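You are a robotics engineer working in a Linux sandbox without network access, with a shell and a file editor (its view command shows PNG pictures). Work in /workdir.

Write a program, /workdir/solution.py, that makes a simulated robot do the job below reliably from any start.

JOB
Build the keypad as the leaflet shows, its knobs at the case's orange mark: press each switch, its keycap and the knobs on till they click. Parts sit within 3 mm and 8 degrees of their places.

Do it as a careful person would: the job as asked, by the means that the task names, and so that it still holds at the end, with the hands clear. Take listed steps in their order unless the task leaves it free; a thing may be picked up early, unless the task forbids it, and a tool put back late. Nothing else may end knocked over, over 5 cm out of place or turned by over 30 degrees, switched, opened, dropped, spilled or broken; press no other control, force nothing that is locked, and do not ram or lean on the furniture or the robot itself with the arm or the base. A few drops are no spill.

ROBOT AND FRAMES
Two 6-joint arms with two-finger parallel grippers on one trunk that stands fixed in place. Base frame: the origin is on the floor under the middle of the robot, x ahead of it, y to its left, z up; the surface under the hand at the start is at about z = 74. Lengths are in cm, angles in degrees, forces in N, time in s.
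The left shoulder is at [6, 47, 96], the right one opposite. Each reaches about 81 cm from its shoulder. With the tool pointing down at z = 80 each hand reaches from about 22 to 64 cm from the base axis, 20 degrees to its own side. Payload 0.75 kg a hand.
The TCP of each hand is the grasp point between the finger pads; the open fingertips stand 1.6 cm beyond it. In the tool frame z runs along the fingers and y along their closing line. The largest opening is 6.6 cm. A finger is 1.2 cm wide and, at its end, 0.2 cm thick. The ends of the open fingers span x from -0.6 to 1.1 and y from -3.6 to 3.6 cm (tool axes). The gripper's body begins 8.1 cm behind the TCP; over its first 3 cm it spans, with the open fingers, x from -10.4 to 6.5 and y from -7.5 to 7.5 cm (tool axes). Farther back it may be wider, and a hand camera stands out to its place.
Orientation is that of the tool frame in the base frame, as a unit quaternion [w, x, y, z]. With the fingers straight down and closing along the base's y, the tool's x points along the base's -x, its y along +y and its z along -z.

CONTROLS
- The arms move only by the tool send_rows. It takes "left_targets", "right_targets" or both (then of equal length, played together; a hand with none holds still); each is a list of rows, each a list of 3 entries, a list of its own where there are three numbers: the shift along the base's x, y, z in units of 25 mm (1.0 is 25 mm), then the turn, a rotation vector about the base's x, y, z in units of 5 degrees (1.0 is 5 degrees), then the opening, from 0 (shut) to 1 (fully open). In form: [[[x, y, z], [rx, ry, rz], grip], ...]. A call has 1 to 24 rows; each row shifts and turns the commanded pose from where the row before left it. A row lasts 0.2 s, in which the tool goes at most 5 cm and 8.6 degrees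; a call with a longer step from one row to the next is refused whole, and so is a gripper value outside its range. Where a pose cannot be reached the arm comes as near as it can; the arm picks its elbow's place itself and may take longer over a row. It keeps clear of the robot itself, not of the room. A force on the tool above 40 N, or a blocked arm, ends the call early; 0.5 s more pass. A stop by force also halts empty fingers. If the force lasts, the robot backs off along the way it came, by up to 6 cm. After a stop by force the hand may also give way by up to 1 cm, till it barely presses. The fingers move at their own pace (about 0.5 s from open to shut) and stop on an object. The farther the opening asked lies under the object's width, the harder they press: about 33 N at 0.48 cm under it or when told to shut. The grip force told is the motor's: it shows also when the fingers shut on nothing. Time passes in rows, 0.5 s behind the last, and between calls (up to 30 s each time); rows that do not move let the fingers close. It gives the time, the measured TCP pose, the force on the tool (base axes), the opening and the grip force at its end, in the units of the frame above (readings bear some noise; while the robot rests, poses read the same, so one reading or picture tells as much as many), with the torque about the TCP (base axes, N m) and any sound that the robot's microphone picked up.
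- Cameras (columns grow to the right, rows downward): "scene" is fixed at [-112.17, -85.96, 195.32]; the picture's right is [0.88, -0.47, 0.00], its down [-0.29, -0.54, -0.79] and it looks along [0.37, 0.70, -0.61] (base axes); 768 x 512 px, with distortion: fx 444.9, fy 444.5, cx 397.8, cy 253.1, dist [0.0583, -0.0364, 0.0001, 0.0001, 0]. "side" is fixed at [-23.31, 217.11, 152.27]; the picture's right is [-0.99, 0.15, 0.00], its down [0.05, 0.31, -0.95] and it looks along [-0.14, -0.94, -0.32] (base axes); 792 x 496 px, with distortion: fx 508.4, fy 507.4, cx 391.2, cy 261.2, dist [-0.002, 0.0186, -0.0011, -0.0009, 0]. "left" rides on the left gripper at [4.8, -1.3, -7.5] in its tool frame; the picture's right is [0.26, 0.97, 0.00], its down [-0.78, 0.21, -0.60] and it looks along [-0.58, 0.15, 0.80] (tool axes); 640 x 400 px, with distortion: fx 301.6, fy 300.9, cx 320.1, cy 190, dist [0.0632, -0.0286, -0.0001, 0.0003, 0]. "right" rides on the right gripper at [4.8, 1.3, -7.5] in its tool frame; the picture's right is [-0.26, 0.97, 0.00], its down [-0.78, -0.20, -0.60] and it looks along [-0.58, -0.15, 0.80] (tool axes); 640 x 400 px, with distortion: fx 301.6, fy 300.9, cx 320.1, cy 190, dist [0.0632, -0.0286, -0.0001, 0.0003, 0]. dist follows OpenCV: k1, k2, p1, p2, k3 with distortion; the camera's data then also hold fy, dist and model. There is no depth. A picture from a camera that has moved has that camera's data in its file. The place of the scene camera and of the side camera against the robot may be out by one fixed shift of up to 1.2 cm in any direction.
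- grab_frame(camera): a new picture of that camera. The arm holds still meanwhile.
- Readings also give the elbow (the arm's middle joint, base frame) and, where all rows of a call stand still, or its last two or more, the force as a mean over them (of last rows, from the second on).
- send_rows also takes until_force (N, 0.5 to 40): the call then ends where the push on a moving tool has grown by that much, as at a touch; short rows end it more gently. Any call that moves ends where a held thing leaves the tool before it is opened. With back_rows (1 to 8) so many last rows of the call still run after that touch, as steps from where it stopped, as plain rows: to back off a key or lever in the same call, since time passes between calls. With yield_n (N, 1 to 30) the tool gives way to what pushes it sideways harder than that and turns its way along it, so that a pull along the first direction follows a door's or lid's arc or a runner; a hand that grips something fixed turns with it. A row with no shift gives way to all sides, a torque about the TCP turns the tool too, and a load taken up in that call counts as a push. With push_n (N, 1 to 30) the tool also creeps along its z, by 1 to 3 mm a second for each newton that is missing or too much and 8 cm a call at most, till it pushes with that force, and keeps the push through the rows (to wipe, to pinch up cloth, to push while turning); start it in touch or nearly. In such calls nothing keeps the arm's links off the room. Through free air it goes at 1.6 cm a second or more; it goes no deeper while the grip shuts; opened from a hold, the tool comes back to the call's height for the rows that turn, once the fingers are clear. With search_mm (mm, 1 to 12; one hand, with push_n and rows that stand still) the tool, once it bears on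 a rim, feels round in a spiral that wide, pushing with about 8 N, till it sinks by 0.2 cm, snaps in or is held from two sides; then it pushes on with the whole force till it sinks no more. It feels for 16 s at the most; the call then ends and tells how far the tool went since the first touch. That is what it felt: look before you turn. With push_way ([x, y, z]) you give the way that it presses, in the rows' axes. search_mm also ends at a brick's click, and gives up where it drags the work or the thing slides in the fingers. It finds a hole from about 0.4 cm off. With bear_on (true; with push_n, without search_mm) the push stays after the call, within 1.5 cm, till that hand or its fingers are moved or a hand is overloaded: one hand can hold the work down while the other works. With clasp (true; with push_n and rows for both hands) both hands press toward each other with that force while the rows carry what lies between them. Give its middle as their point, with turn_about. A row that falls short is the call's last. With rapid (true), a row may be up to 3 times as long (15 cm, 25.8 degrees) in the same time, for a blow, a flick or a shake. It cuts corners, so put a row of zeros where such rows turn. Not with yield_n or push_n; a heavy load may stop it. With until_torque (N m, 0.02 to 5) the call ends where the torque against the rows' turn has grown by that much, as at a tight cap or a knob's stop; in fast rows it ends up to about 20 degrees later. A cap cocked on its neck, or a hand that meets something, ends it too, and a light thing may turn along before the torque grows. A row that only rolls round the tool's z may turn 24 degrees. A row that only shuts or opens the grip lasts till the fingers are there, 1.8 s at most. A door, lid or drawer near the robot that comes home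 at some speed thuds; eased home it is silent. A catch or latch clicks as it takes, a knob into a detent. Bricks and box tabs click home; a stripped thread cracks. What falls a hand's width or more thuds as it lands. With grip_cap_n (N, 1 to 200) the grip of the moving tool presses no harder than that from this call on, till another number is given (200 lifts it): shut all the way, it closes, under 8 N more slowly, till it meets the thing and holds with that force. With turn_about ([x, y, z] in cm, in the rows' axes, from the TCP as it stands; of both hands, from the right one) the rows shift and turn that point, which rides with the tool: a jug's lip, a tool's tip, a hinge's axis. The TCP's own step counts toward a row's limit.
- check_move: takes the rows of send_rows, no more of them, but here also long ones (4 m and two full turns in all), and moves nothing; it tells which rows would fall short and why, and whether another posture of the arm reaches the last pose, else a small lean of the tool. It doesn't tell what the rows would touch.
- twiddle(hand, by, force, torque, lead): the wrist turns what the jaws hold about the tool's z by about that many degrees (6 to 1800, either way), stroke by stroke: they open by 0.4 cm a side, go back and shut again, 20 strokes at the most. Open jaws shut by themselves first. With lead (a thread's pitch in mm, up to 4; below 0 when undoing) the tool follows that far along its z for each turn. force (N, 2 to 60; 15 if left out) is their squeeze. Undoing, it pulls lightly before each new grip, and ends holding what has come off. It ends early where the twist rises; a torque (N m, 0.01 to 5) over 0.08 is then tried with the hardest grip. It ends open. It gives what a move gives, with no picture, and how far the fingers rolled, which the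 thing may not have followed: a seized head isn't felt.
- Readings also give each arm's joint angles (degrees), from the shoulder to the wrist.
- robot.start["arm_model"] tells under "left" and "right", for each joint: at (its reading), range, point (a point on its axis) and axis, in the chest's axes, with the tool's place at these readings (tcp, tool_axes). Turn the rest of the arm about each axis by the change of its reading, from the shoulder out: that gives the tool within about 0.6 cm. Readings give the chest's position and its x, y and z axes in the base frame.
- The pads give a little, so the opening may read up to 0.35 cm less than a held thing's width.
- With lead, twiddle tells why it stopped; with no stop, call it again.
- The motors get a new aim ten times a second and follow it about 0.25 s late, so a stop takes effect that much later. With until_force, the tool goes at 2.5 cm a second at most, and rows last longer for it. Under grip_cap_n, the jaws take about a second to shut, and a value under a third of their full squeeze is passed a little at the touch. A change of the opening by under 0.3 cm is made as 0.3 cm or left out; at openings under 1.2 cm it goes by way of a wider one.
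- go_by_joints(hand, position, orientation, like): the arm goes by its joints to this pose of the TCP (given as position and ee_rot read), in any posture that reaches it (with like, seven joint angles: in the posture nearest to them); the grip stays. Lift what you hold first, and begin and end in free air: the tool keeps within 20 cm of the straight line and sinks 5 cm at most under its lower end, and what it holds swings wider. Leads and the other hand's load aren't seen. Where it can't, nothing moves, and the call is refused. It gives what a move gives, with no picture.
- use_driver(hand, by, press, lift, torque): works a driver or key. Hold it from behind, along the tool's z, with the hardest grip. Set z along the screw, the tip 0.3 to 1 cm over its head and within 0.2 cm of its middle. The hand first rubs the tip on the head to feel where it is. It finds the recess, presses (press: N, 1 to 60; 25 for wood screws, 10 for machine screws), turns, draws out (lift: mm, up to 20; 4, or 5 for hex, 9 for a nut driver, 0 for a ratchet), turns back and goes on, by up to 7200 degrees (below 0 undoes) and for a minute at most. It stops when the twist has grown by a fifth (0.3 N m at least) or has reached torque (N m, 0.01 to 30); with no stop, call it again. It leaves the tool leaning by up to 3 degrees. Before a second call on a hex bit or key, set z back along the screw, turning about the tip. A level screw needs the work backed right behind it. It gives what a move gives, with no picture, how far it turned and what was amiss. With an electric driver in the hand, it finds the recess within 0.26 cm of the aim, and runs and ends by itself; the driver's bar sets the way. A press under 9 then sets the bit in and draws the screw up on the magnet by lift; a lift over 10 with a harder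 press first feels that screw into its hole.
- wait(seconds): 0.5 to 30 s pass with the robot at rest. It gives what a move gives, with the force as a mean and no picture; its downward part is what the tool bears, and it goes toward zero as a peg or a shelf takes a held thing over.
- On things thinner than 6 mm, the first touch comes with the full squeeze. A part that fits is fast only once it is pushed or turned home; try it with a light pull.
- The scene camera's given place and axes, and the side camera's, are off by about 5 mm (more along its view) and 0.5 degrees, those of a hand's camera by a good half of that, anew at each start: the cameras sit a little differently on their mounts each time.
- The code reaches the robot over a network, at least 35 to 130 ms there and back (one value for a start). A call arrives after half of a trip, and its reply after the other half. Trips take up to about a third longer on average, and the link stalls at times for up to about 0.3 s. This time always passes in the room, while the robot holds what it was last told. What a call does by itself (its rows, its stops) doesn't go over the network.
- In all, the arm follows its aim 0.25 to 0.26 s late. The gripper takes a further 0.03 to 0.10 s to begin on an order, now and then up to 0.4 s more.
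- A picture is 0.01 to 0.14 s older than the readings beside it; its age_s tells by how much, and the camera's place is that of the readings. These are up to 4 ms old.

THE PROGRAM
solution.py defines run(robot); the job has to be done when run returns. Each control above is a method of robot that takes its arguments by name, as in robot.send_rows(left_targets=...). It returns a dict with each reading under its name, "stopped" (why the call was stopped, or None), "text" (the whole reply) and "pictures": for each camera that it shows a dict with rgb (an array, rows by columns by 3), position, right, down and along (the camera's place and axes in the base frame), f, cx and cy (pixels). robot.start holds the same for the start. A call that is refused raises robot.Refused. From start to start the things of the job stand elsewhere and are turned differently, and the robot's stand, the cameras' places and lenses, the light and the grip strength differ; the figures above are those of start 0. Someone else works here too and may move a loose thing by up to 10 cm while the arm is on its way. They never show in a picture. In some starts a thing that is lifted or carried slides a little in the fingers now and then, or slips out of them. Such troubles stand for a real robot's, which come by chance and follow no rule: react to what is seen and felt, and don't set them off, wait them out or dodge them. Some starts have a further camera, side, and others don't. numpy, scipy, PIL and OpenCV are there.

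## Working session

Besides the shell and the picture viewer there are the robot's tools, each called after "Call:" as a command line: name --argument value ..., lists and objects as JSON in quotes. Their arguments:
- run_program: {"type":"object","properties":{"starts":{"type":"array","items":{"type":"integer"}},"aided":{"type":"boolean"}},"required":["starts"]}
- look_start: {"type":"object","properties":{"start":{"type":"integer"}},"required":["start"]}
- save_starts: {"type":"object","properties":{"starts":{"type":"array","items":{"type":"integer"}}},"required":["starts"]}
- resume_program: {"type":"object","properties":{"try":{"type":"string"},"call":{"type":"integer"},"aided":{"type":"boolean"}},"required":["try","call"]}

Start 0 reads:
time_s: 0.0
left_position: [28.34, 6.31, 106.94]
left_ee_rot: [-0.002, 0.001, 1.0, 0.006]
left_ft_force: [0.4, -0.8, -0.6]
left_torque: [-0.03, 0.01, 0.01]
left_gripper_width: 6.59
left_gripper_force: 0.1
left_joint angles: [61.2, 23.0, 0.0, 56.3, 0.0, 101.5, 61.1]
left_elbow: [14.31, 31.9, 121.3]
right_position: [39.7, -22.37, 100.81]
right_ee_rot: [-0.005, 0.0, 1.0, -0.003]
right_ft_force: [-0.3, -0.8, -0.1]
right_torque: [-0.03, -0.01, -0.01]
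right_gripper_width: 6.59
right_gripper_force: 0.1
right_joint angles: [36.2, 12.3, 0.0, 84.0, 0.0, 84.5, 36.1]
right_elbow: [15.8, -39.8, 124.09]
chest position: [-0.0, -0.01, 95.99]
chest axes: [[1.0, 0.0, 0.0], [0.0, 1.0, 0.0], [0.0, 0.0, 1.0]]
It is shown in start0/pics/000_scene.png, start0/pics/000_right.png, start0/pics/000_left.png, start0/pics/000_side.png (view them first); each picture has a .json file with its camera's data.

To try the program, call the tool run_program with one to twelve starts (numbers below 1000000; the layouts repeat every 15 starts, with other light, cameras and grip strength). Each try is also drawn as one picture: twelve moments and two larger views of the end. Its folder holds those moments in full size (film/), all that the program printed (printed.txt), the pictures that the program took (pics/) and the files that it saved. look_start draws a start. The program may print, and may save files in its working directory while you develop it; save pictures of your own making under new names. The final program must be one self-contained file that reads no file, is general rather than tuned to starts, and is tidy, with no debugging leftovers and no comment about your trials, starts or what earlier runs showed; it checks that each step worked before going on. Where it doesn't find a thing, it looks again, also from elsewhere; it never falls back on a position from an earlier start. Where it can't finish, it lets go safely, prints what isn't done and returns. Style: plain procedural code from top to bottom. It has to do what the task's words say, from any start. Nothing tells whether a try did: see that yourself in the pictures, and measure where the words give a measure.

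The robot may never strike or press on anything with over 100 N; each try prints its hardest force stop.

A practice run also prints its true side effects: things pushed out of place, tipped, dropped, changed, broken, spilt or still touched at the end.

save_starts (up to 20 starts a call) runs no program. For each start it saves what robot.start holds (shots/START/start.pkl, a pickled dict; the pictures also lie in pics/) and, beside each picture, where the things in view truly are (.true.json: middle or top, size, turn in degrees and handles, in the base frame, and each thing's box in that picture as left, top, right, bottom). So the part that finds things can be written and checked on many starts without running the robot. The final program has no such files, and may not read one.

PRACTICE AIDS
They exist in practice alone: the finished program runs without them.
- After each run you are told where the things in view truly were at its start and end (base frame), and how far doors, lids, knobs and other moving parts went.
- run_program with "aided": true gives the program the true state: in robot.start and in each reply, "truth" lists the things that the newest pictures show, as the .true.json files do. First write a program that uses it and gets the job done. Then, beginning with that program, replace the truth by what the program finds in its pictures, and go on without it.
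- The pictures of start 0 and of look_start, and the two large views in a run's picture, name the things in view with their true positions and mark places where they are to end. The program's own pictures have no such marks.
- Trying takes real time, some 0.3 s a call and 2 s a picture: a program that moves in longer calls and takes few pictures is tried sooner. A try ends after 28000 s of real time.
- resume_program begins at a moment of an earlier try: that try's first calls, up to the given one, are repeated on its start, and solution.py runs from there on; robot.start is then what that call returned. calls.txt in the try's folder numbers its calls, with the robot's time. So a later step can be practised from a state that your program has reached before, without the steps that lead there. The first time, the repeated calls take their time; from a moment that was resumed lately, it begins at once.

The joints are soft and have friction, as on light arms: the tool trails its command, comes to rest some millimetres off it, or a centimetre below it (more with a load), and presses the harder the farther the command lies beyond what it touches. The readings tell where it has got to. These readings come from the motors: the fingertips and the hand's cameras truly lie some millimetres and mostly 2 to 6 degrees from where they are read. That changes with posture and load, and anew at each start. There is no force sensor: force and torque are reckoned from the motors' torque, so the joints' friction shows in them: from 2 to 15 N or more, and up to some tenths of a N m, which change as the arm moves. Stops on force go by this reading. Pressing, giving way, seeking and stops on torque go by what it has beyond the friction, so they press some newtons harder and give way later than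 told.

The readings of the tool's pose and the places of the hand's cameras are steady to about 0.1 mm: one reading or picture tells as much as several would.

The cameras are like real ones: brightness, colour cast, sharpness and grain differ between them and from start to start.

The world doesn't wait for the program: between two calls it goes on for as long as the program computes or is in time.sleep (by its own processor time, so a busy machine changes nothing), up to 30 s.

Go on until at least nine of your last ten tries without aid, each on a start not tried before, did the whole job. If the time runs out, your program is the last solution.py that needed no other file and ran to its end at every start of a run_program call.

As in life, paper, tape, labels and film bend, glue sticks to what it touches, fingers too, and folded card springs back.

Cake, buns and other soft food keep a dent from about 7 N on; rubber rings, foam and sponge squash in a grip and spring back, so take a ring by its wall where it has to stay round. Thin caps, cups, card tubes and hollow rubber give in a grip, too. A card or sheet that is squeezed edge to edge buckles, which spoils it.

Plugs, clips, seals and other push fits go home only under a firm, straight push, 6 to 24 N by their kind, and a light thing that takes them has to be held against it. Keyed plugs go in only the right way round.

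```bash
cd /workdir; ls -laR . | head -60; nproc; free -g; python3 -c "import cv2, numpy, scipy; print(cv2.__version__, numpy.__version__, scipy.__version__)"
```

```text
.:
total 16
drwxr-xr-x  4 agent agent 4096 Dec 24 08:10 .
drwxr-xr-x 22 root  root  4096 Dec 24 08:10 ..
drwxr-xr-x  2 agent agent 4096 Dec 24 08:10 pics
drwxr-xr-x  3 agent agent 4096 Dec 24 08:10 start0

./pics:
total 8
drwxr-xr-x 2 agent agent 4096 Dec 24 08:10 .
drwxr-xr-x 4 agent agent 4096 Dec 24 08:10 ..

./start0:
total 12
drwxr-xr-x 3 agent agent 4096 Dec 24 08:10 .
drwxr-xr-x 4 agent agent 4096 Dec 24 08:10 ..
drwxr-xr-x 2 agent agent 4096 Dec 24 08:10 pics

./start0/pics:
total 1736
drwxr-xr-x 2 agent agent   4096 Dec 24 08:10 .
drwxr-xr-x 3 agent agent   4096 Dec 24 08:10 ..
-rw-r--r-- 1 agent agent    274 Jan  1  1970 000_left.json
-rw-r--r-- 1 agent agent 351732 Jan  1  1970 000_left.png
-rw-r--r-- 1 agent agent    274 Jan  1  1970 000_right.json
-rw-r--r-- 1 agent agent 293160 Jan  1  1970 000_right.png
-rw-r--r-- 1 agent agent    276 Jan  1  1970 000_scene.json
-rw-r--r-- 1 agent agent 516425 Jan  1  1970 000_scene.png
-rw-r--r-- 1 agent agent    277 Jan  1  1970 000_side.json
-rw-r--r-- 1 agent agent 583655 Jan  1  1970 000_side.png
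2
               total        used        free      shared  buff/cache   available
Mem:               3           0           3           0           0           3
Swap:              0           0           0
4.12.0 2.3.5 1.16.1
```

View /workdir/start0/pics/000_scene.png

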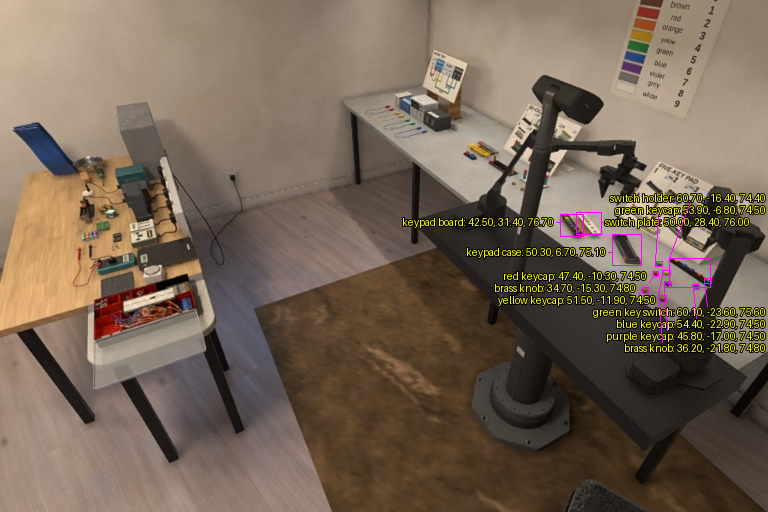

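View /workdir/start0/pics/000_right.png

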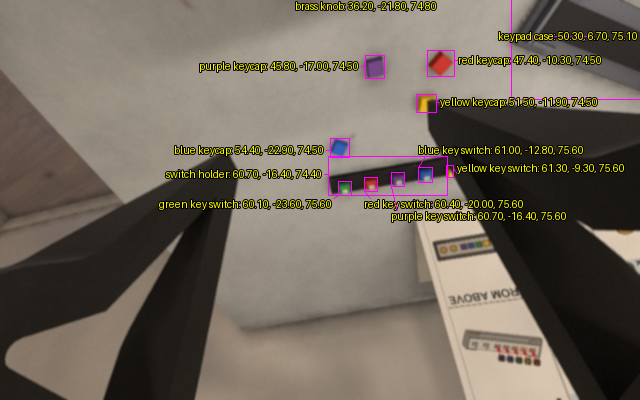

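View /workdir/start0/pics/000_left.png

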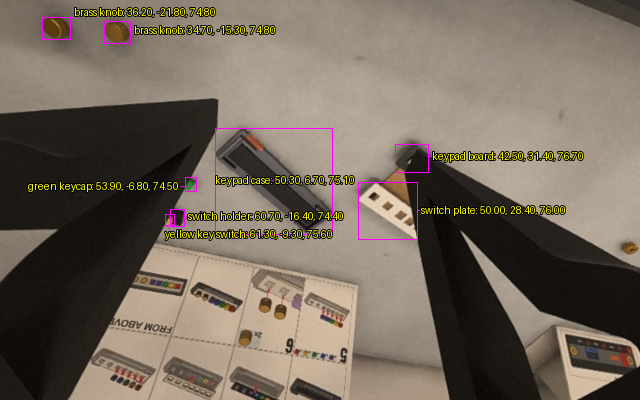

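View /workdir/start0/pics/000_side.png

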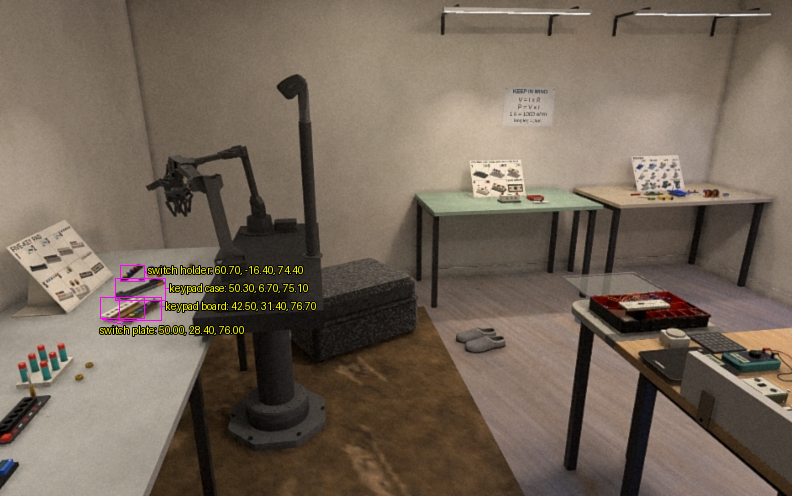

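Call:
save_starts --starts '[0,1,2,3,4,5,6,7,8,9,10,11,12,13,14]'

```text
shots/0: start.pkl, pics/000_scene.true.json, pics/000_right.true.json, pics/000_left.true.json, pics/000_side.true.json
shots/1: start.pkl, pics/000_scene.true.json, pics/000_right.true.json, pics/000_left.true.json, pics/000_side.true.json
shots/2: start.pkl, pics/000_scene.true.json, pics/000_right.true.json, pics/000_left.true.json, pics/000_side.true.json
shots/3: start.pkl, pics/000_scene.true.json, pics/000_right.true.json, pics/000_left.true.json, pics/000_side.true.json
shots/4: start.pkl, pics/000_scene.true.json, pics/000_right.true.json, pics/000_left.true.json, pics/000_side.true.json
shots/5: start.pkl, pics/000_scene.true.json, pics/000_right.true.json, pics/000_left.true.json, pics/000_side.true.json
shots/6: start.pkl, pics/000_scene.true.json, pics/000_right.true.json, pics/000_left.true.json, pics/000_side.true.json
shots/7: start.pkl, pics/000_scene.true.json, pics/000_right.true.json, pics/000_left.true.json, pics/000_side.true.json
shots/8: start.pkl, pics/000_scene.true.json, pics/000_right.true.json, pics/000_left.true.json, pics/000_side.true.json
shots/9: start.pkl, pics/000_scene.true.json, pics/000_right.true.json, pics/000_left.true.json, pics/000_side.true.json
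shots/10: start.pkl, pics/000_scene.true.json, pics/000_right.true.json, pics/000_left.true.json, pics/000_side.true.json
shots/11: start.pkl, pics/000_scene.true.json, pics/000_right.true.json, pics/000_left.true.json, pics/000_side.true.json
shots/12: start.pkl, pics/000_scene.true.json, pics/000_right.true.json, pics/000_left.true.json, pics/000_side.true.json
shots/13: start.pkl, pics/000_scene.true.json, pics/000_right.true.json, pics/000_left.true.json, pics/000_side.true.json
shots/14: start.pkl, pics/000_scene.true.json, pics/000_right.true.json, pics/000_left.true.json, pics/000_side.true.json
```

```bash
cd /workdir; cat start0/pics/*.json; ls -R shots | head -40
```

```text
{"position": [23.54, 5.07, 114.39], "right": [-0.2562, 0.9665, 0.0133], "down": [0.7788, 0.1982, 0.5951], "along": [0.5726, 0.1628, -0.8036], "f": 301.6, "cx": 320.1, "cy": 190.0, "fy": 300.9, "dist": [0.0632, -0.0286, -0.0001, 0.0003, 0], "model": "radial", "age_s": 0.123}{"position": [35.0, -21.08, 108.3], "right": [0.2539, 0.9672, -0.009], "down": [0.7819, -0.1997, 0.5906], "along": [0.5694, -0.1569, -0.807], "f": 301.6, "cx": 320.1, "cy": 190.0, "fy": 300.9, "dist": [0.0632, -0.0286, -0.0001, 0.0003, 0], "model": "radial", "age_s": 0.108}{"position": [-112.17, -85.96, 195.32], "right": [0.8834, -0.4686, 0.0], "down": [-0.2852, -0.5377, -0.7934], "along": [0.3718, 0.701, -0.6086], "f": 444.9, "cx": 397.8, "cy": 253.1, "fy": 444.5, "dist": [0.0583, -0.0364, 0.0001, 0.0001, 0], "model": "radial", "age_s": 0.113}{"position": [-23.31, 217.11, 152.27], "right": [-0.9892, 0.1469, 0.0], "down": [0.0464, 0.3124, -0.9488], "along": [-0.1394, -0.9385, -0.3158], "f": 508.4, "cx": 391.2, "cy": 261.2, "fy": 507.4, "dist": [-0.002, 0.0186, -0.0011, -0.0009, 0], "model": "radial", "age_s": 0.106}shots:
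0
1
10
11
12
13
14
2
3
4
5
6
7
8
9

shots/0:
pics
start.pkl

shots/0/pics:
000_left.json
000_left.png
000_left.true.json
000_right.json
000_right.png
000_right.true.json
000_scene.json
000_scene.png
000_scene.true.json
000_side.json
000_side.png
000_side.true.json

shots/1:
pics
start.pkl

shots/1/pics:
```

```bash
cd /workdir; cat shots/0/pics/000_scene.true.json; echo; python3 -c "
import pickle
s=pickle.load(open('shots/0/start.pkl','rb'))
for k,v in s.items():
    if k!='pictures': print(k,':',v)
    else:
        for c,p in v.items(): print(c,{a:(b if a!='rgb' else b.shape) for a,b in p.items()})
"
```

```text
{"time_s": 0.0, "things": [{"name": "keypad case", "centre": [50.3, 6.7, 75.1], "size": [20.0, 6.2, 2.2], "yaw": -123.0, "tilt": 0, "foot_top_z": [74.0, 76.2], "box": [612, 234, 641, 265]}, {"name": "keypad board", "centre": [42.5, 31.4, 76.7], "size": [18.0, 4.0, 1.8], "yaw": -112.0, "tilt": 0, "foot_top_z": [75.8, 77.5], "box": [560, 214, 583, 236]}, {"name": "switch plate", "centre": [50.0, 28.4, 76.0], "size": [18.0, 4.0, 0.5], "yaw": -112.0, "tilt": 0, "foot_top_z": [75.8, 76.3], "box": [576, 212, 601, 234]}, {"name": "red key switch", "centre": [60.4, -20.0, 75.6], "size": [1.6, 1.6, 1.8], "yaw": -95.0, "tilt": 0, "foot_top_z": [74.7, 76.5]}, {"name": "yellow key switch", "centre": [61.3, -9.3, 75.6], "size": [1.6, 1.6, 1.8], "yaw": -95.0, "tilt": 0, "foot_top_z": [74.7, 76.5]}, {"name": "green key switch", "centre": [60.1, -23.6, 75.6], "size": [1.6, 1.6, 1.8], "yaw": -95.0, "tilt": 0, "foot_top_z": [74.7, 76.5], "box": [704, 278, 711, 283]}, {"name": "blue key switch", "centre": [61.0, -12.8, 75.6], "size": [1.6, 1.6, 1.8], "yaw": -95.0, "tilt": 0, "foot_top_z": [74.7, 76.5]}, {"name": "purple key switch", "centre": [60.7, -16.4, 75.6], "size": [1.6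, 1.6, 1.8], "yaw": -95.0, "tilt": 0, "foot_top_z": [74.7, 76.5]}, {"name": "red keycap", "centre": [47.4, -10.3, 74.5], "size": [1.8, 1.8, 1.1], "yaw": 129.0, "tilt": 0, "foot_top_z": [74.0, 75.1], "box": [653, 271, 658, 276]}, {"name": "yellow keycap", "centre": [51.5, -11.9, 74.5], "size": [1.8, 1.8, 1.1], "yaw": 167.0, "tilt": 0, "foot_top_z": [74.0, 75.1], "box": [662, 270, 670, 275]}, {"name": "green keycap", "centre": [53.9, -6.8, 74.5], "size": [1.8, 1.8, 1.1], "yaw": -24.0, "tilt": 0, "foot_top_z": [74.0, 75.1], "box": [655, 261, 662, 266]}, {"name": "blue keycap", "centre": [54.4, -22.9, 74.5], "size": [1.8, 1.8, 1.1], "yaw": 54.0, "tilt": 0, "foot_top_z": [74.0, 75.1], "box": [693, 284, 699, 289]}, {"name": "purple keycap", "centre": [45.8, -17.0, 74.5], "size": [1.8, 1.8, 1.1], "yaw": -3.0, "tilt": 0, "foot_top_z": [74.0, 75.1], "box": [664, 281, 671, 287]}, {"name": "brass knob", "centre": [34.7, -15.3, 74.8], "size": [2.0, 2.0, 1.6], "yaw": -86.0, "tilt": 0, "foot_top_z": [74.0, 75.6], "box": [642, 287, 648, 293]}, {"name": "brass knob", "centre": [36.2, -21.8, 74.8], "size": [2.0, 2.0, 1.6], "yaw": -85.0, "tilt": 0, "foot_top_z": [74.0, 75.6], "box": [659, 295, 666, 302]}, {"name": "switch holder", "centre": [60.7, -16.4, 74.4], "size": [18.4, 2.8, 0.9], "yaw": -95.0, "tilt": 0, "foot_top_z": [74.0, 74.9], "box": [669, 258, 710, 287]}]}
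stopped : None
text : time_s: 0.0
left_position: [28.34, 6.31, 106.94]
left_ee_rot: [-0.002, 0.001, 1.0, 0.006]
left_ft_force: [0.4, -0.8, -0.6]
left_torque: [-0.03, 0.01, 0.01]
left_gripper_width: 6.59
left_gripper_force: 0.1
left_joint angles: [61.2, 23.0, 0.0, 56.3, 0.0, 101.5, 61.1]
left_elbow: [14.31, 31.9, 121.3]
right_position: [39.7, -22.37, 100.81]
right_ee_rot: [-0.005, 0.0, 1.0, -0.003]
right_ft_force: [-0.3, -0.8, -0.1]
right_torque: [-0.03, -0.01, -0.01]
right_gripper_width: 6.59
right_gripper_force: 0.1
right_joint angles: [36.2, 12.3, 0.0, 84.0, 0.0, 84.5, 36.1]
right_elbow: [15.8, -39.8, 124.09]
chest position: [-0.0, -0.01, 95.99]
chest axes: [[1.0, 0.0, 0.0], [0.0, 1.0, 0.0], [0.0, 0.0, 1.0]]
time_s : 0.0
left_position : [28.34, 6.31, 106.94]
left_ee_rot : [-0.002, 0.001, 1.0, 0.006]
left_ft_force : [0.4, -0.8, -0.6]
left_torque : [-0.03, 0.01, 0.01]
left_gripper_width : 6.59
left_gripper_force : 0.1
left_joint angles : [61.2, 23.0, 0.0, 56.3, 0.0, 101.5, 61.1]
left_elbow : [14.31, 31.9, 121.3]
right_position : [39.7, -22.37, 100.81]
right_ee_rot : [-0.005, 0.0, 1.0, -0.003]
right_ft_force : [-0.3, -0.8, -0.1]
right_torque : [-0.03, -0.01, -0.01]
right_gripper_width : 6.59
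right_gripper_force : 0.1
right_joint angles : [36.2, 12.3, 0.0, 84.0, 0.0, 84.5, 36.1]
right_elbow : [15.8, -39.8, 124.09]
chest position : [-0.0, -0.01, 95.99]
chest axes : [[1.0, 0.0, 0.0], [0.0, 1.0, 0.0], [0.0, 0.0, 1.0]]
scene {'position': array([-112.17,  -85.96,  195.32]), 'right': array([ 0.8834, -0.4686,  0.    ]), 'down': array([-0.2852, -0.5377, -0.7934]), 'along': array([ 0.3718,  0.701 , -0.6086]), 'f': 444.9, 'cx': 397.8, 'cy': 253.1, 'fy': 444.5, 'dist': array([ 0.0583, -0.0364,  0.0001,  0.0001,  0.    ]), 'model': 'radial', 'age_s': 0.113, 'rgb': (512, 768, 3)}
right {'position': array([ 35.  , -21.08, 108.3 ]), 'right': array([ 0.2539,  0.9672, -0.009 ]), 'down': array([ 0.7819, -0.1997,  0.5906]), 'along': array([ 0.5694, -0.1569, -0.807 ]), 'f': 301.6, 'cx': 320.1, 'cy': 190.0, 'fy': 300.9, 'dist': array([ 0.0632, -0.0286, -0.0001,  0.0003,  0.    ]), 'model': 'radial', 'age_s': 0.108, 'rgb': (400, 640, 3)}
left {'position': array([ 23.54,   5.07, 114.39]), 'right': array([-0.2562,  0.9665,  0.0133]), 'down': array([0.7788, 0.1982, 0.5951]), 'along': array([ 0.5726,  0.1628, -0.8036]), 'f': 301.6, 'cx': 320.1, 'cy': 190.0, 'fy': 300.9, 'dist': array([ 0.0632, -0.0286, -0.0001,  0.0003,  0.    ]), 'model': 'radial', 'age_s': 0.123, 'rgb': (400, 640, 3)}
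side {'position': array([-23.31, 217.11, 152.27]), 'right': array([-0.9892,  0.1469,  0.    ]), 'down': array([ 0.0464,  0.3124, -0.9488]), 'along': array([-0.1394, -0.9385, -0.3158]), 'f': 508.4, 'cx': 391.2, 'cy': 261.2, 'fy': 507.4, 'dist': array([-0.002 ,  0.0186, -0.0011, -0.0009,  0.    ]), 'model': 'radial', 'age_s': 0.106, 'rgb': (496, 792, 3)}
arm_model : {'left': {'at': [61.24, 22.98, 0.0, 56.26, 0.0, 101.52, 61.14], 'range': [[-175.0, 175.0], [-104.0, 70.0], [0.0, 0.0], [2.0, 178.0], [-175.0, 175.0], [-105.0, 126.0], [-175.0, 175.0]], 'point': [[6.0, 47.0, -4.81], [6.0, 47.0, 0.0], [6.0, 47.0, 0.0], [14.27, 31.93, 25.3], [23.73, 14.7, 29.03], [28.45, 6.09, 30.9], [28.39, 6.21, 20.42]], 'axis': [[0.0, 0.0, -1.0], [0.8767, 0.4811, 0.0], [0.0, 0.0, 0.0], [0.8767, 0.4811, 0.0], [-0.4727, 0.8612, -0.1868], [0.8767, 0.4811, 0.0], [0.0064, -0.0115, 0.9999]], 'slides': [False, False, False, False, False, False, False], 'tcp': [28.33, 6.32, 10.93], 'tool_axes': [[-1.0, 0.0009, 0.0056], [0.0009, 0.9999, 0.0115], [-0.0056, 0.0115, -0.9999]]}, 'right': {'at': [36.16, 12.25, 0.0, 84.03, 0.0, 84.46, 36.06], 'range': [[-175.0, 175.0], [-104.0, 70.0], [0.0, 0.0], [2.0, 178.0], [-175.0, 175.0], [-105.0, 126.0], [-175.0, 175.0]], 'point': [[6.0, -47.0, -4.8], [6.0, -47.0, 0.0], [6.0, -47.0, 0.0], [15.84, -39.81, 28.05], [31.89, -28.08, 25.86], [39.92, -22.22, 24.77], [39.81, -22.3, 14.3]], 'axis': [[0.0, 0.0, 1.0], [-0.59, 0.8074, 0.0], [0.0, 0.0, 0.0], [-0.59, 0.8074, 0.0], [0.8026, 0.5864, -0.1094], [-0.59, 0.8074, 0.0001], [-0.0105, -0.0076, -0.9999]], 'slides': [False, False, False, False, False, False, False], 'tcp': [39.71, -22.37, 4.8], 'tool_axes': [[-1.0, -0.0007, 0.0097], [-0.0008, 1.0, -0.0076], [-0.0097, -0.0076, -0.9999]]}}
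```

```bash
cd /workdir; python3 -c "
import json,glob,pickle
for i in range(15):
    th={}
    for f in glob.glob(f'shots/{i}/pics/*.true.json'):
        for t in json.load(open(f))['things']:
            th[(t['name'],tuple(t['centre']))]=t
    s=pickle.load(open(f'shots/{i}/start.pkl','rb'))
    print('==',i,s['left_position'],s['right_position'],s['chest position'],list(s['pictures']), s['pictures']['scene']['position'], s['arm_model']['left']['point'][1], s['pictures']['left']['f'],s['pictures']['left']['rgb'].shape)
    for k in sorted(th):
        t=th[k]
        if i<2 or 'keycap' not in k[0] and 'key switch' not in k[0]: print('  ',t['name'],t['centre'],t['size'],t['yaw'],t['tilt'],t['foot_top_z'],{a:b for a,b in t.items() if a not in('name','centre','size','yaw','tilt','foot_top_z','box')} or '')
    print('   ',[(k[0].split()[0],k[1][:2]) for k in sorted(th) if 'keycap' in k[0]])
"
```

```text
== 0 [28.34, 6.31, 106.94] [39.7, -22.37, 100.81] [-0.0, -0.01, 95.99] ['scene', 'right', 'left', 'side'] [-112.17  -85.96  195.32] [6.0, 47.0, 0.0] 301.6 (400, 640, 3)
   blue key switch [61.0, -12.8, 75.6] [1.6, 1.6, 1.8] -95.0 0 [74.7, 76.5] 
   blue keycap [54.4, -22.9, 74.5] [1.8, 1.8, 1.1] 54.0 0 [74.0, 75.1] 
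   brass knob [34.7, -15.3, 74.8] [2.0, 2.0, 1.6] -86.0 0 [74.0, 75.6] 
   brass knob [36.2, -21.8, 74.8] [2.0, 2.0, 1.6] -85.0 0 [74.0, 75.6] 
   green key switch [60.1, -23.6, 75.6] [1.6, 1.6, 1.8] -95.0 0 [74.7, 76.5] 
   green keycap [53.9, -6.8, 74.5] [1.8, 1.8, 1.1] -24.0 0 [74.0, 75.1] 
   keypad board [42.5, 31.4, 76.7] [18.0, 4.0, 1.8] -112.0 0 [75.8, 77.5] 
   keypad case [50.3, 6.7, 75.1] [20.0, 6.2, 2.2] -123.0 0 [74.0, 76.2] 
   purple key switch [60.7, -16.4, 75.6] [1.6, 1.6, 1.8] -95.0 0 [74.7, 76.5] 
   purple keycap [45.8, -17.0, 74.5] [1.8, 1.8, 1.1] -3.0 0 [74.0, 75.1] 
   red key switch [60.4, -20.0, 75.6] [1.6, 1.6, 1.8] -95.0 0 [74.7, 76.5] 
   red keycap [47.4, -10.3, 74.5] [1.8, 1.8, 1.1] 129.0 0 [74.0, 75.1] 
   switch holder [60.7, -16.4, 74.4] [18.4, 2.8, 0.9] -95.0 0 [74.0, 74.9] 
   switch plate [50.0, 28.4, 76.0] [18.0, 4.0, 0.5] -112.0 0 [75.8, 76.3] 
   yellow key switch [61.3, -9.3, 75.6] [1.6, 1.6, 1.8] -95.0 0 [74.7, 76.5] 
   yellow keycap [51.5, -11.9, 74.5] [1.8, 1.8, 1.1] 167.0 0 [74.0, 75.1] 
    [('blue', (54.4, -22.9)), ('green', (53.9, -6.8)), ('purple', (45.8, -17.0)), ('red', (47.4, -10.3)), ('yellow', (51.5, -11.9))]
== 1 [35.38, 2.37, 100.29] [42.91, -35.84, 105.77] [0.01, -0.01, 96.0] ['scene', 'right', 'left', 'side'] [-147.99  194.71  222.93] [6.0, 47.0, 0.0] 301.6 (400, 640, 3)
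   brass knob [30.7, -15.4, 74.8] [2.0, 2.0, 1.6] -44.0 0 [74.0, 75.6] 
   brass knob [47.1, -26.3, 74.8] [2.0, 2.0, 1.6] 28.0 0 [74.0, 75.6] 
   green key switch [56.4, -33.8, 75.6] [1.6, 1.6, 1.8] -102.0 0 [74.7, 76.5] 
   green keycap [52.5, -10.1, 74.5] [1.8, 1.8, 1.1] -111.0 0 [74.0, 75.1] 
   keypad board [56.4, 24.7, 76.7] [18.0, 4.0, 1.8] -84.0 0 [75.8, 77.5] 
   keypad case [55.5, 2.9, 75.1] [20.0, 6.2, 2.2] -140.0 0 [74.0, 76.2] 
   plate rest [60.4, 25.1, 74.9] [14.0, 11.0, 1.8] -84.0 0 [74.0, 75.8] 
   purple key switch [57.9, -26.8, 75.6] [1.6, 1.6, 1.8] -102.0 0 [74.7, 76.5] 
   purple keycap [42.7, -25.4, 74.5] [1.8, 1.8, 1.1] -96.0 0 [74.0, 75.1] 
   red key switch [57.1, -30.3, 75.6] [1.6, 1.6, 1.8] -102.0 0 [74.7, 76.5] 
   red keycap [57.8, -12.5, 74.5] [1.8, 1.8, 1.1] 160.0 0 [74.0, 75.1] 
   switch holder [57.9, -26.8, 74.4] [18.4, 2.8, 0.9] -102.0 0 [74.0, 74.9] 
   switch plate [64.3, 25.5, 76.0] [18.0, 4.0, 0.5] -84.0 0 [75.8, 76.3] 
   yellow keycap [45.5, -19.6, 74.5] [1.8, 1.8, 1.1] -68.0 0 [74.0, 75.1] 
    [('green', (52.5, -10.1)), ('purple', (42.7, -25.4)), ('red', (57.8, -12.5)), ('yellow', (45.5, -19.6))]
== 2 [28.48, 5.47, 104.24] [30.46, -18.11, 106.94] [0.01, 0.0, 95.99] ['scene', 'right', 'left', 'side'] [ 37.51 -85.13 195.79] [6.0, 47.0, 0.0] 301.6 (400, 640, 3)
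   brass knob [29.5, -14.1, 74.8] [2.0, 2.0, 1.6] 138.0 0 [74.0, 75.6] 
   brass knob [47.4, -5.9, 74.8] [2.0, 2.0, 1.6] -122.0 0 [74.0, 75.6] 
   keypad board [39.2, 29.9, 76.7] [18.0, 4.0, 1.8] -117.0 0 [75.8, 77.5] 
   keypad case [45.5, 9.4, 75.1] [20.0, 6.2, 2.2] 164.0 0 [74.0, 76.2] 
   plate rest [42.8, 28.1, 74.9] [14.0, 11.0, 1.8] -117.0 0 [74.0, 75.8] 
   switch plate [46.3, 26.3, 76.0] [18.0, 4.0, 0.5] -117.0 0 [75.8, 76.3] 
    [('blue', (53.4, -34.9)), ('green', (55.0, -1.7)), ('purple', (52.7, -18.2)), ('red', (46.4, -10.8)), ('yellow', (40.6, -14.3))]
== 3 [27.36, 9.56, 107.84] [37.59, -23.87, 102.58] [-0.0, 0.01, 96.0] ['scene', 'right', 'left', 'side'] [-40.56 196.87 199.65] [6.0, 47.0, 0.0] 301.6 (400, 640, 3)
   brass knob [38.9, -4.3, 74.8] [2.0, 2.0, 1.6] -19.0 0 [74.0, 75.6] 
   brass knob [47.2, -4.1, 74.8] [2.0, 2.0, 1.6] -9.0 0 [74.0, 75.6] 
   keypad board [36.4, 30.2, 76.7] [18.0, 4.0, 1.8] -56.0 0 [75.8, 77.5] 
   keypad case [50.0, 12.3, 75.1] [20.0, 6.2, 2.2] -28.0 0 [74.0, 76.2] 
   plate rest [39.7, 32.5, 74.9] [14.0, 11.0, 1.8] -56.0 0 [74.0, 75.8] 
   switch holder [60.4, -17.2, 74.4] [18.4, 2.8, 0.9] -93.0 0 [74.0, 74.9] 
   switch plate [43.0, 34.8, 76.0] [18.0, 4.0, 0.5] -56.0 0 [75.8, 76.3] 
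    [('blue', (47.1, -16.8)), ('green', (58.2, 0.3)), ('purple', (39.8, -19.3)), ('red', (47.4, -9.7)), ('yellow', (44.8, -21.3))]
== 4 [28.71, 4.39, 108.38] [36.35, -39.07, 101.16] [-0.01, -0.0, 96.0] ['scene', 'right', 'left', 'side'] [-146.69  157.76  190.01] [6.0, 47.0, 0.0] 301.6 (400, 640, 3)
   brass knob [41.7, -26.6, 74.8] [2.0, 2.0, 1.6] -143.0 0 [74.0, 75.6] 
   brass knob [48.4, -22.3, 74.8] [2.0, 2.0, 1.6] -107.0 0 [74.0, 75.6] 
   keypad board [48.3, 23.0, 76.7] [18.0, 4.0, 1.8] -123.0 0 [75.8, 77.5] 
   keypad case [53.2, 1.1, 75.1] [20.0, 6.2, 2.2] -19.0 0 [74.0, 76.2] 
   switch holder [61.3, -27.0, 74.4] [18.4, 2.8, 0.9] -117.0 0 [74.0, 74.9] 
   switch plate [55.0, 18.7, 76.0] [18.0, 4.0, 0.5] -123.0 0 [75.8, 76.3] 
    [('blue', (41.8, -38.0)), ('green', (48.0, -9.1)), ('purple', (43.2, -31.1)), ('red', (48.5, -16.0)), ('yellow', (35.3, -28.2))]
== 5 [34.53, 7.76, 101.67] [34.56, -23.52, 106.9] [-0.0, -0.0, 96.0] ['scene', 'right', 'left', 'side'] [-124.33  -57.99  215.92] [6.0, 47.0, 0.0] 301.6 (400, 640, 3)
   brass knob [39.8, -15.7, 74.8] [2.0, 2.0, 1.6] 132.0 0 [74.0, 75.6] 
   brass knob [53.7, -15.4, 74.8] [2.0, 2.0, 1.6] -92.0 0 [74.0, 75.6] 
   keypad board [50.5, 28.1, 76.7] [18.0, 4.0, 1.8] -72.0 0 [75.8, 77.5] 
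   keypad case [52.5, 3.6, 75.1] [20.0, 6.2, 2.2] -15.0 0 [74.0, 76.2] 
   plate rest [54.3, 29.3, 74.9] [14.0, 11.0, 1.8] -72.0 0 [74.0, 75.8] 
   switch holder [60.7, -21.3, 74.4] [18.4, 2.8, 0.9] -102.0 0 [74.0, 74.9] 
   switch plate [58.1, 30.5, 76.0] [18.0, 4.0, 0.5] -72.0 0 [75.8, 76.3] 
    [('blue', (49.4, -29.5)), ('purple', (51.9, -21.4)), ('red', (44.2, -6.0)), ('yellow', (43.1, -21.8))]
== 6 [34.16, 9.61, 101.97] [35.52, -22.08, 103.18] [0.01, -0.01, 96.0] ['scene', 'right', 'left', 'side'] [-124.19  143.72  175.55] [6.0, 47.0, 0.0] 301.6 (400, 640, 3)
   brass knob [55.9, -6.7, 74.8] [2.0, 2.0, 1.6] -114.0 0 [74.0, 75.6] 
   keypad board [56.0, 30.6, 76.7] [18.0, 4.0, 1.8] -78.0 0 [75.8, 77.5] 
   keypad case [46.5, 6.2, 75.1] [20.0, 6.2, 2.2] -163.0 0 [74.0, 76.2] 
   plate rest [59.9, 31.4, 74.9] [14.0, 11.0, 1.8] -78.0 0 [74.0, 75.8] 
   switch holder [64.0, -14.4, 74.4] [18.4, 2.8, 0.9] -81.0 0 [74.0, 74.9] 
   switch plate [63.8, 32.3, 76.0] [18.0, 4.0, 0.5] -78.0 0 [75.8, 76.3] 
    [('blue', (47.4, -34.5)), ('green', (42.8, -5.6)), ('purple', (46.9, -11.0)), ('red', (37.6, -2.6)), ('yellow', (58.4, -22.3))]
== 7 [32.64, 13.7, 103.27] [33.46, -11.53, 101.58] [0.01, 0.01, 95.99] ['scene', 'right', 'left', 'side'] [-106.53  -76.08  198.36] [6.0, 47.0, 0.0] 301.6 (400, 640, 3)
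   brass knob [31.3, -3.7, 74.8] [2.0, 2.0, 1.6] -163.0 0 [74.0, 75.6] 
   brass knob [43.6, -10.5, 74.8] [2.0, 2.0, 1.6] 12.0 0 [74.0, 75.6] 
   keypad board [46.5, 42.3, 76.7] [18.0, 4.0, 1.8] -97.0 0 [75.8, 77.5] 
   keypad case [51.0, 18.0, 75.1] [20.0, 6.2, 2.2] 89.0 0 [74.0, 76.2] 
   switch holder [58.5, 1.4, 74.4] [18.4, 2.8, 0.9] -96.0 0 [74.0, 74.9] 
   switch plate [54.4, 41.4, 76.0] [18.0, 4.0, 0.5] -97.0 0 [75.8, 76.3] 
    [('blue', (53.4, -15.4)), ('green', (40.6, 4.8)), ('purple', (40.9, -6.4)), ('red', (45.1, -2.9)), ('yellow', (36.6, -9.8))]
== 8 [28.65, 4.75, 104.94] [35.04, -22.76, 106.4] [0.03, -0.02, 96.0] ['scene', 'right', 'left', 'side'] [-144.05  116.5   187.98] [6.0, 47.0, 0.0] 301.6 (400, 640, 3)
   brass knob [28.5, -16.9, 74.8] [2.0, 2.0, 1.6] 129.0 0 [74.0, 75.6] 
   brass knob [40.7, -8.8, 74.8] [2.0, 2.0, 1.6] -166.0 0 [74.0, 75.6] 
   keypad board [43.8, 34.1, 76.7] [18.0, 4.0, 1.8] -65.0 0 [75.8, 77.5] 
   keypad case [51.7, 8.7, 75.1] [20.0, 6.2, 2.2] -57.0 0 [74.0, 76.2] 
   switch holder [59.5, -12.8, 74.4] [18.4, 2.8, 0.9] -81.0 0 [74.0, 74.9] 
   switch plate [51.0, 37.5, 76.0] [18.0, 4.0, 0.5] -65.0 0 [75.8, 76.3] 
    [('blue', (62.0, -26.8)), ('green', (49.7, -5.5)), ('purple', (51.5, -22.7)), ('red', (33.4, 1.8)), ('yellow', (35.8, -15.0))]
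== 9 [34.8, 6.73, 101.62] [37.32, -23.74, 98.2] [0.01, -0.0, 96.0] ['scene', 'right', 'left', 'side'] [-117.03  135.13  186.13] [6.0, 47.0, 0.0] 301.6 (400, 640, 3)
   brass knob [35.5, -2.7, 74.8] [2.0, 2.0, 1.6] -130.0 0 [74.0, 75.6] 
   brass knob [42.5, -12.2, 74.8] [2.0, 2.0, 1.6] -166.0 0 [74.0, 75.6] 
   keypad board [41.8, 28.7, 76.7] [18.0, 4.0, 1.8] -93.0 0 [75.8, 77.5] 
   keypad case [52.0, 4.7, 75.1] [20.0, 6.2, 2.2] -131.0 0 [74.0, 76.2] 
   switch holder [59.5, -21.5, 74.4] [18.4, 2.8, 0.9] -90.0 0 [74.0, 74.9] 
   switch plate [49.8, 28.3, 76.0] [18.0, 4.0, 0.5] -93.0 0 [75.8, 76.3] 
    [('blue', (43.8, -32.1)), ('green', (53.2, -12.6)), ('purple', (46.7, -7.9)), ('red', (37.6, -12.3)), ('yellow', (49.2, -22.4))]
== 10 [28.74, 4.0, 103.83] [37.92, -34.01, 108.49] [0.02, -0.01, 95.99] ['scene', 'right', 'left', 'side'] [-114.18  -59.72  222.35] [6.0, 47.0, 0.0] 301.6 (400, 640, 3)
   brass knob [44.9, -22.1, 74.8] [2.0, 2.0, 1.6] 122.0 0 [74.0, 75.6] 
   brass knob [56.9, -8.2, 74.8] [2.0, 2.0, 1.6] -128.0 0 [74.0, 75.6] 
   keypad board [52.1, 31.6, 76.7] [18.0, 4.0, 1.8] -104.0 0 [75.8, 77.5] 
   keypad case [46.3, 3.5, 75.1] [20.0, 6.2, 2.2] 147.0 0 [74.0, 76.2] 
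   switch holder [62.4, -20.3, 74.4] [18.4, 2.8, 0.9] -89.0 0 [74.0, 74.9] 
   switch plate [59.9, 29.7, 76.0] [18.0, 4.0, 0.5] -104.0 0 [75.8, 76.3] 
    [('blue', (45.5, -31.8)), ('green', (47.2, -12.7)), ('purple', (51.1, -24.9)), ('red', (56.6, -14.4)), ('yellow', (49.5, -18.8))]
== 11 [28.31, 6.3, 105.35] [37.83, -17.75, 100.22] [0.01, -0.02, 95.99] ['scene', 'right', 'left', 'side'] [-81.75 226.71 215.99] [6.0, 47.0, 0.0] 301.6 (400, 640, 3)
   brass knob [40.2, 1.7, 74.8] [2.0, 2.0, 1.6] -9.0 0 [74.0, 75.6] 
   brass knob [41.2, -14.3, 74.8] [2.0, 2.0, 1.6] -11.0 0 [74.0, 75.6] 
   keypad board [40.2, 35.2, 76.7] [18.0, 4.0, 1.8] -96.0 0 [75.8, 77.5] 
   keypad case [52.7, 14.5, 75.1] [20.0, 6.2, 2.2] 165.0 0 [74.0, 76.2] 
   switch holder [60.0, -18.8, 74.4] [18.4, 2.8, 0.9] -86.0 0 [74.0, 74.9] 
   switch plate [48.2, 34.3, 76.0] [18.0, 4.0, 0.5] -96.0 0 [75.8, 76.3] 
    [('blue', (61.9, -31.8)), ('green', (55.1, 5.8)), ('purple', (51.9, -5.2)), ('red', (37.5, -6.9)), ('yellow', (46.9, -19.7))]
== 12 [28.58, 5.03, 106.95] [37.8, -24.54, 105.63] [-0.01, -0.0, 96.0] ['scene', 'right', 'left', 'side'] [-28.33 126.62 218.4 ] [6.0, 47.0, 0.0] 301.6 (400, 640, 3)
   brass knob [39.3, -22.6, 74.8] [2.0, 2.0, 1.6] 84.0 0 [74.0, 75.6] 
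   brass knob [46.5, -18.8, 74.8] [2.0, 2.0, 1.6] -127.0 0 [74.0, 75.6] 
   keypad board [51.2, 21.1, 76.7] [18.0, 4.0, 1.8] -100.0 0 [75.8, 77.5] 
   keypad case [43.1, -1.0, 75.1] [20.0, 6.2, 2.2] -7.0 0 [74.0, 76.2] 
   switch holder [63.0, -20.6, 74.4] [18.4, 2.8, 0.9] -97.0 0 [74.0, 74.9] 
   switch plate [59.0, 19.8, 76.0] [18.0, 4.0, 0.5] -100.0 0 [75.8, 76.3] 
    [('blue', (56.3, -28.2)), ('green', (57.1, -8.1)), ('purple', (54.6, -14.2)), ('red', (44.8, -25.1)), ('yellow', (55.5, -21.1))]
== 13 [34.66, 6.88, 98.01] [42.48, -33.43, 104.93] [0.01, 0.0, 95.98] ['scene', 'right', 'left', 'side'] [-144.2   -80.64  181.69] [6.0, 47.0, 0.0] 301.6 (400, 640, 3)
   brass knob [36.1, -16.6, 74.8] [2.0, 2.0, 1.6] 66.0 0 [74.0, 75.6] 
   brass knob [40.1, -3.2, 74.8] [2.0, 2.0, 1.6] 64.0 0 [74.0, 75.6] 
   keypad board [52.1, 35.1, 76.7] [18.0, 4.0, 1.8] -83.0 0 [75.8, 77.5] 
   keypad case [48.1, 13.2, 75.1] [20.0, 6.2, 2.2] -157.0 0 [74.0, 76.2] 
   plate rest [56.1, 35.6, 74.9] [14.0, 11.0, 1.8] -83.0 0 [74.0, 75.8] 
   switch holder [63.1, -19.8, 74.4] [18.4, 2.8, 0.9] -80.0 0 [74.0, 74.9] 
   switch plate [60.1, 36.0, 76.0] [18.0, 4.0, 0.5] -83.0 0 [75.8, 76.3] 
    [('green', (57.1, 1.1)), ('purple', (56.5, -21.1)), ('red', (46.5, -14.9)), ('yellow', (51.8, -22.6))]
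== 14 [34.45, 8.15, 103.2] [34.82, -23.15, 102.36] [-0.0, -0.01, 96.01] ['scene', 'right', 'left', 'side'] [-19.62 148.02 197.09] [6.0, 47.0, 0.0] 301.6 (400, 640, 3)
   brass knob [40.9, -9.1, 74.8] [2.0, 2.0, 1.6] 175.0 0 [74.0, 75.6] 
   brass knob [49.5, -13.9, 74.8] [2.0, 2.0, 1.6] 172.0 0 [74.0, 75.6] 
   keypad board [49.5, 37.2, 76.7] [18.0, 4.0, 1.8] -101.0 0 [75.8, 77.5] 
   keypad case [50.3, 6.9, 75.1] [20.0, 6.2, 2.2] -4.0 0 [74.0, 76.2] 
   switch holder [58.1, -19.9, 74.4] [18.4, 2.8, 0.9] -80.0 0 [74.0, 74.9] 
   switch plate [57.4, 35.6, 76.0] [18.0, 4.0, 0.5] -101.0 0 [75.8, 76.3] 
    [('blue', (62.2, -35.4)), ('green', (52.7, -3.8)), ('purple', (50.2, -18.7)), ('red', (43.3, -2.7)), ('yellow', (43.8, -24.5))]
```

```bash
cd /workdir; mkdir -p v; python3 -c "
import cv2,numpy as np
ims=[cv2.imread(f'shots/{i}/pics/000_scene.png') for i in (2,12,14,6)]
ims=[cv2.resize(i,(768,512)) for i in ims]
cv2.imwrite('v/a.png',np.vstack([np.hstack(ims[:2]),np.hstack(ims[2:])]))
ims=[cv2.imread(f'shots/{i}/pics/000_left.png')[::-1,::-1] for i in (1,3,5,6)]
cv2.imwrite('v/b.png',np.vstack([np.hstack(ims[:2]),np.hstack(ims[2:])]))
"
```

```text
(no output)
```

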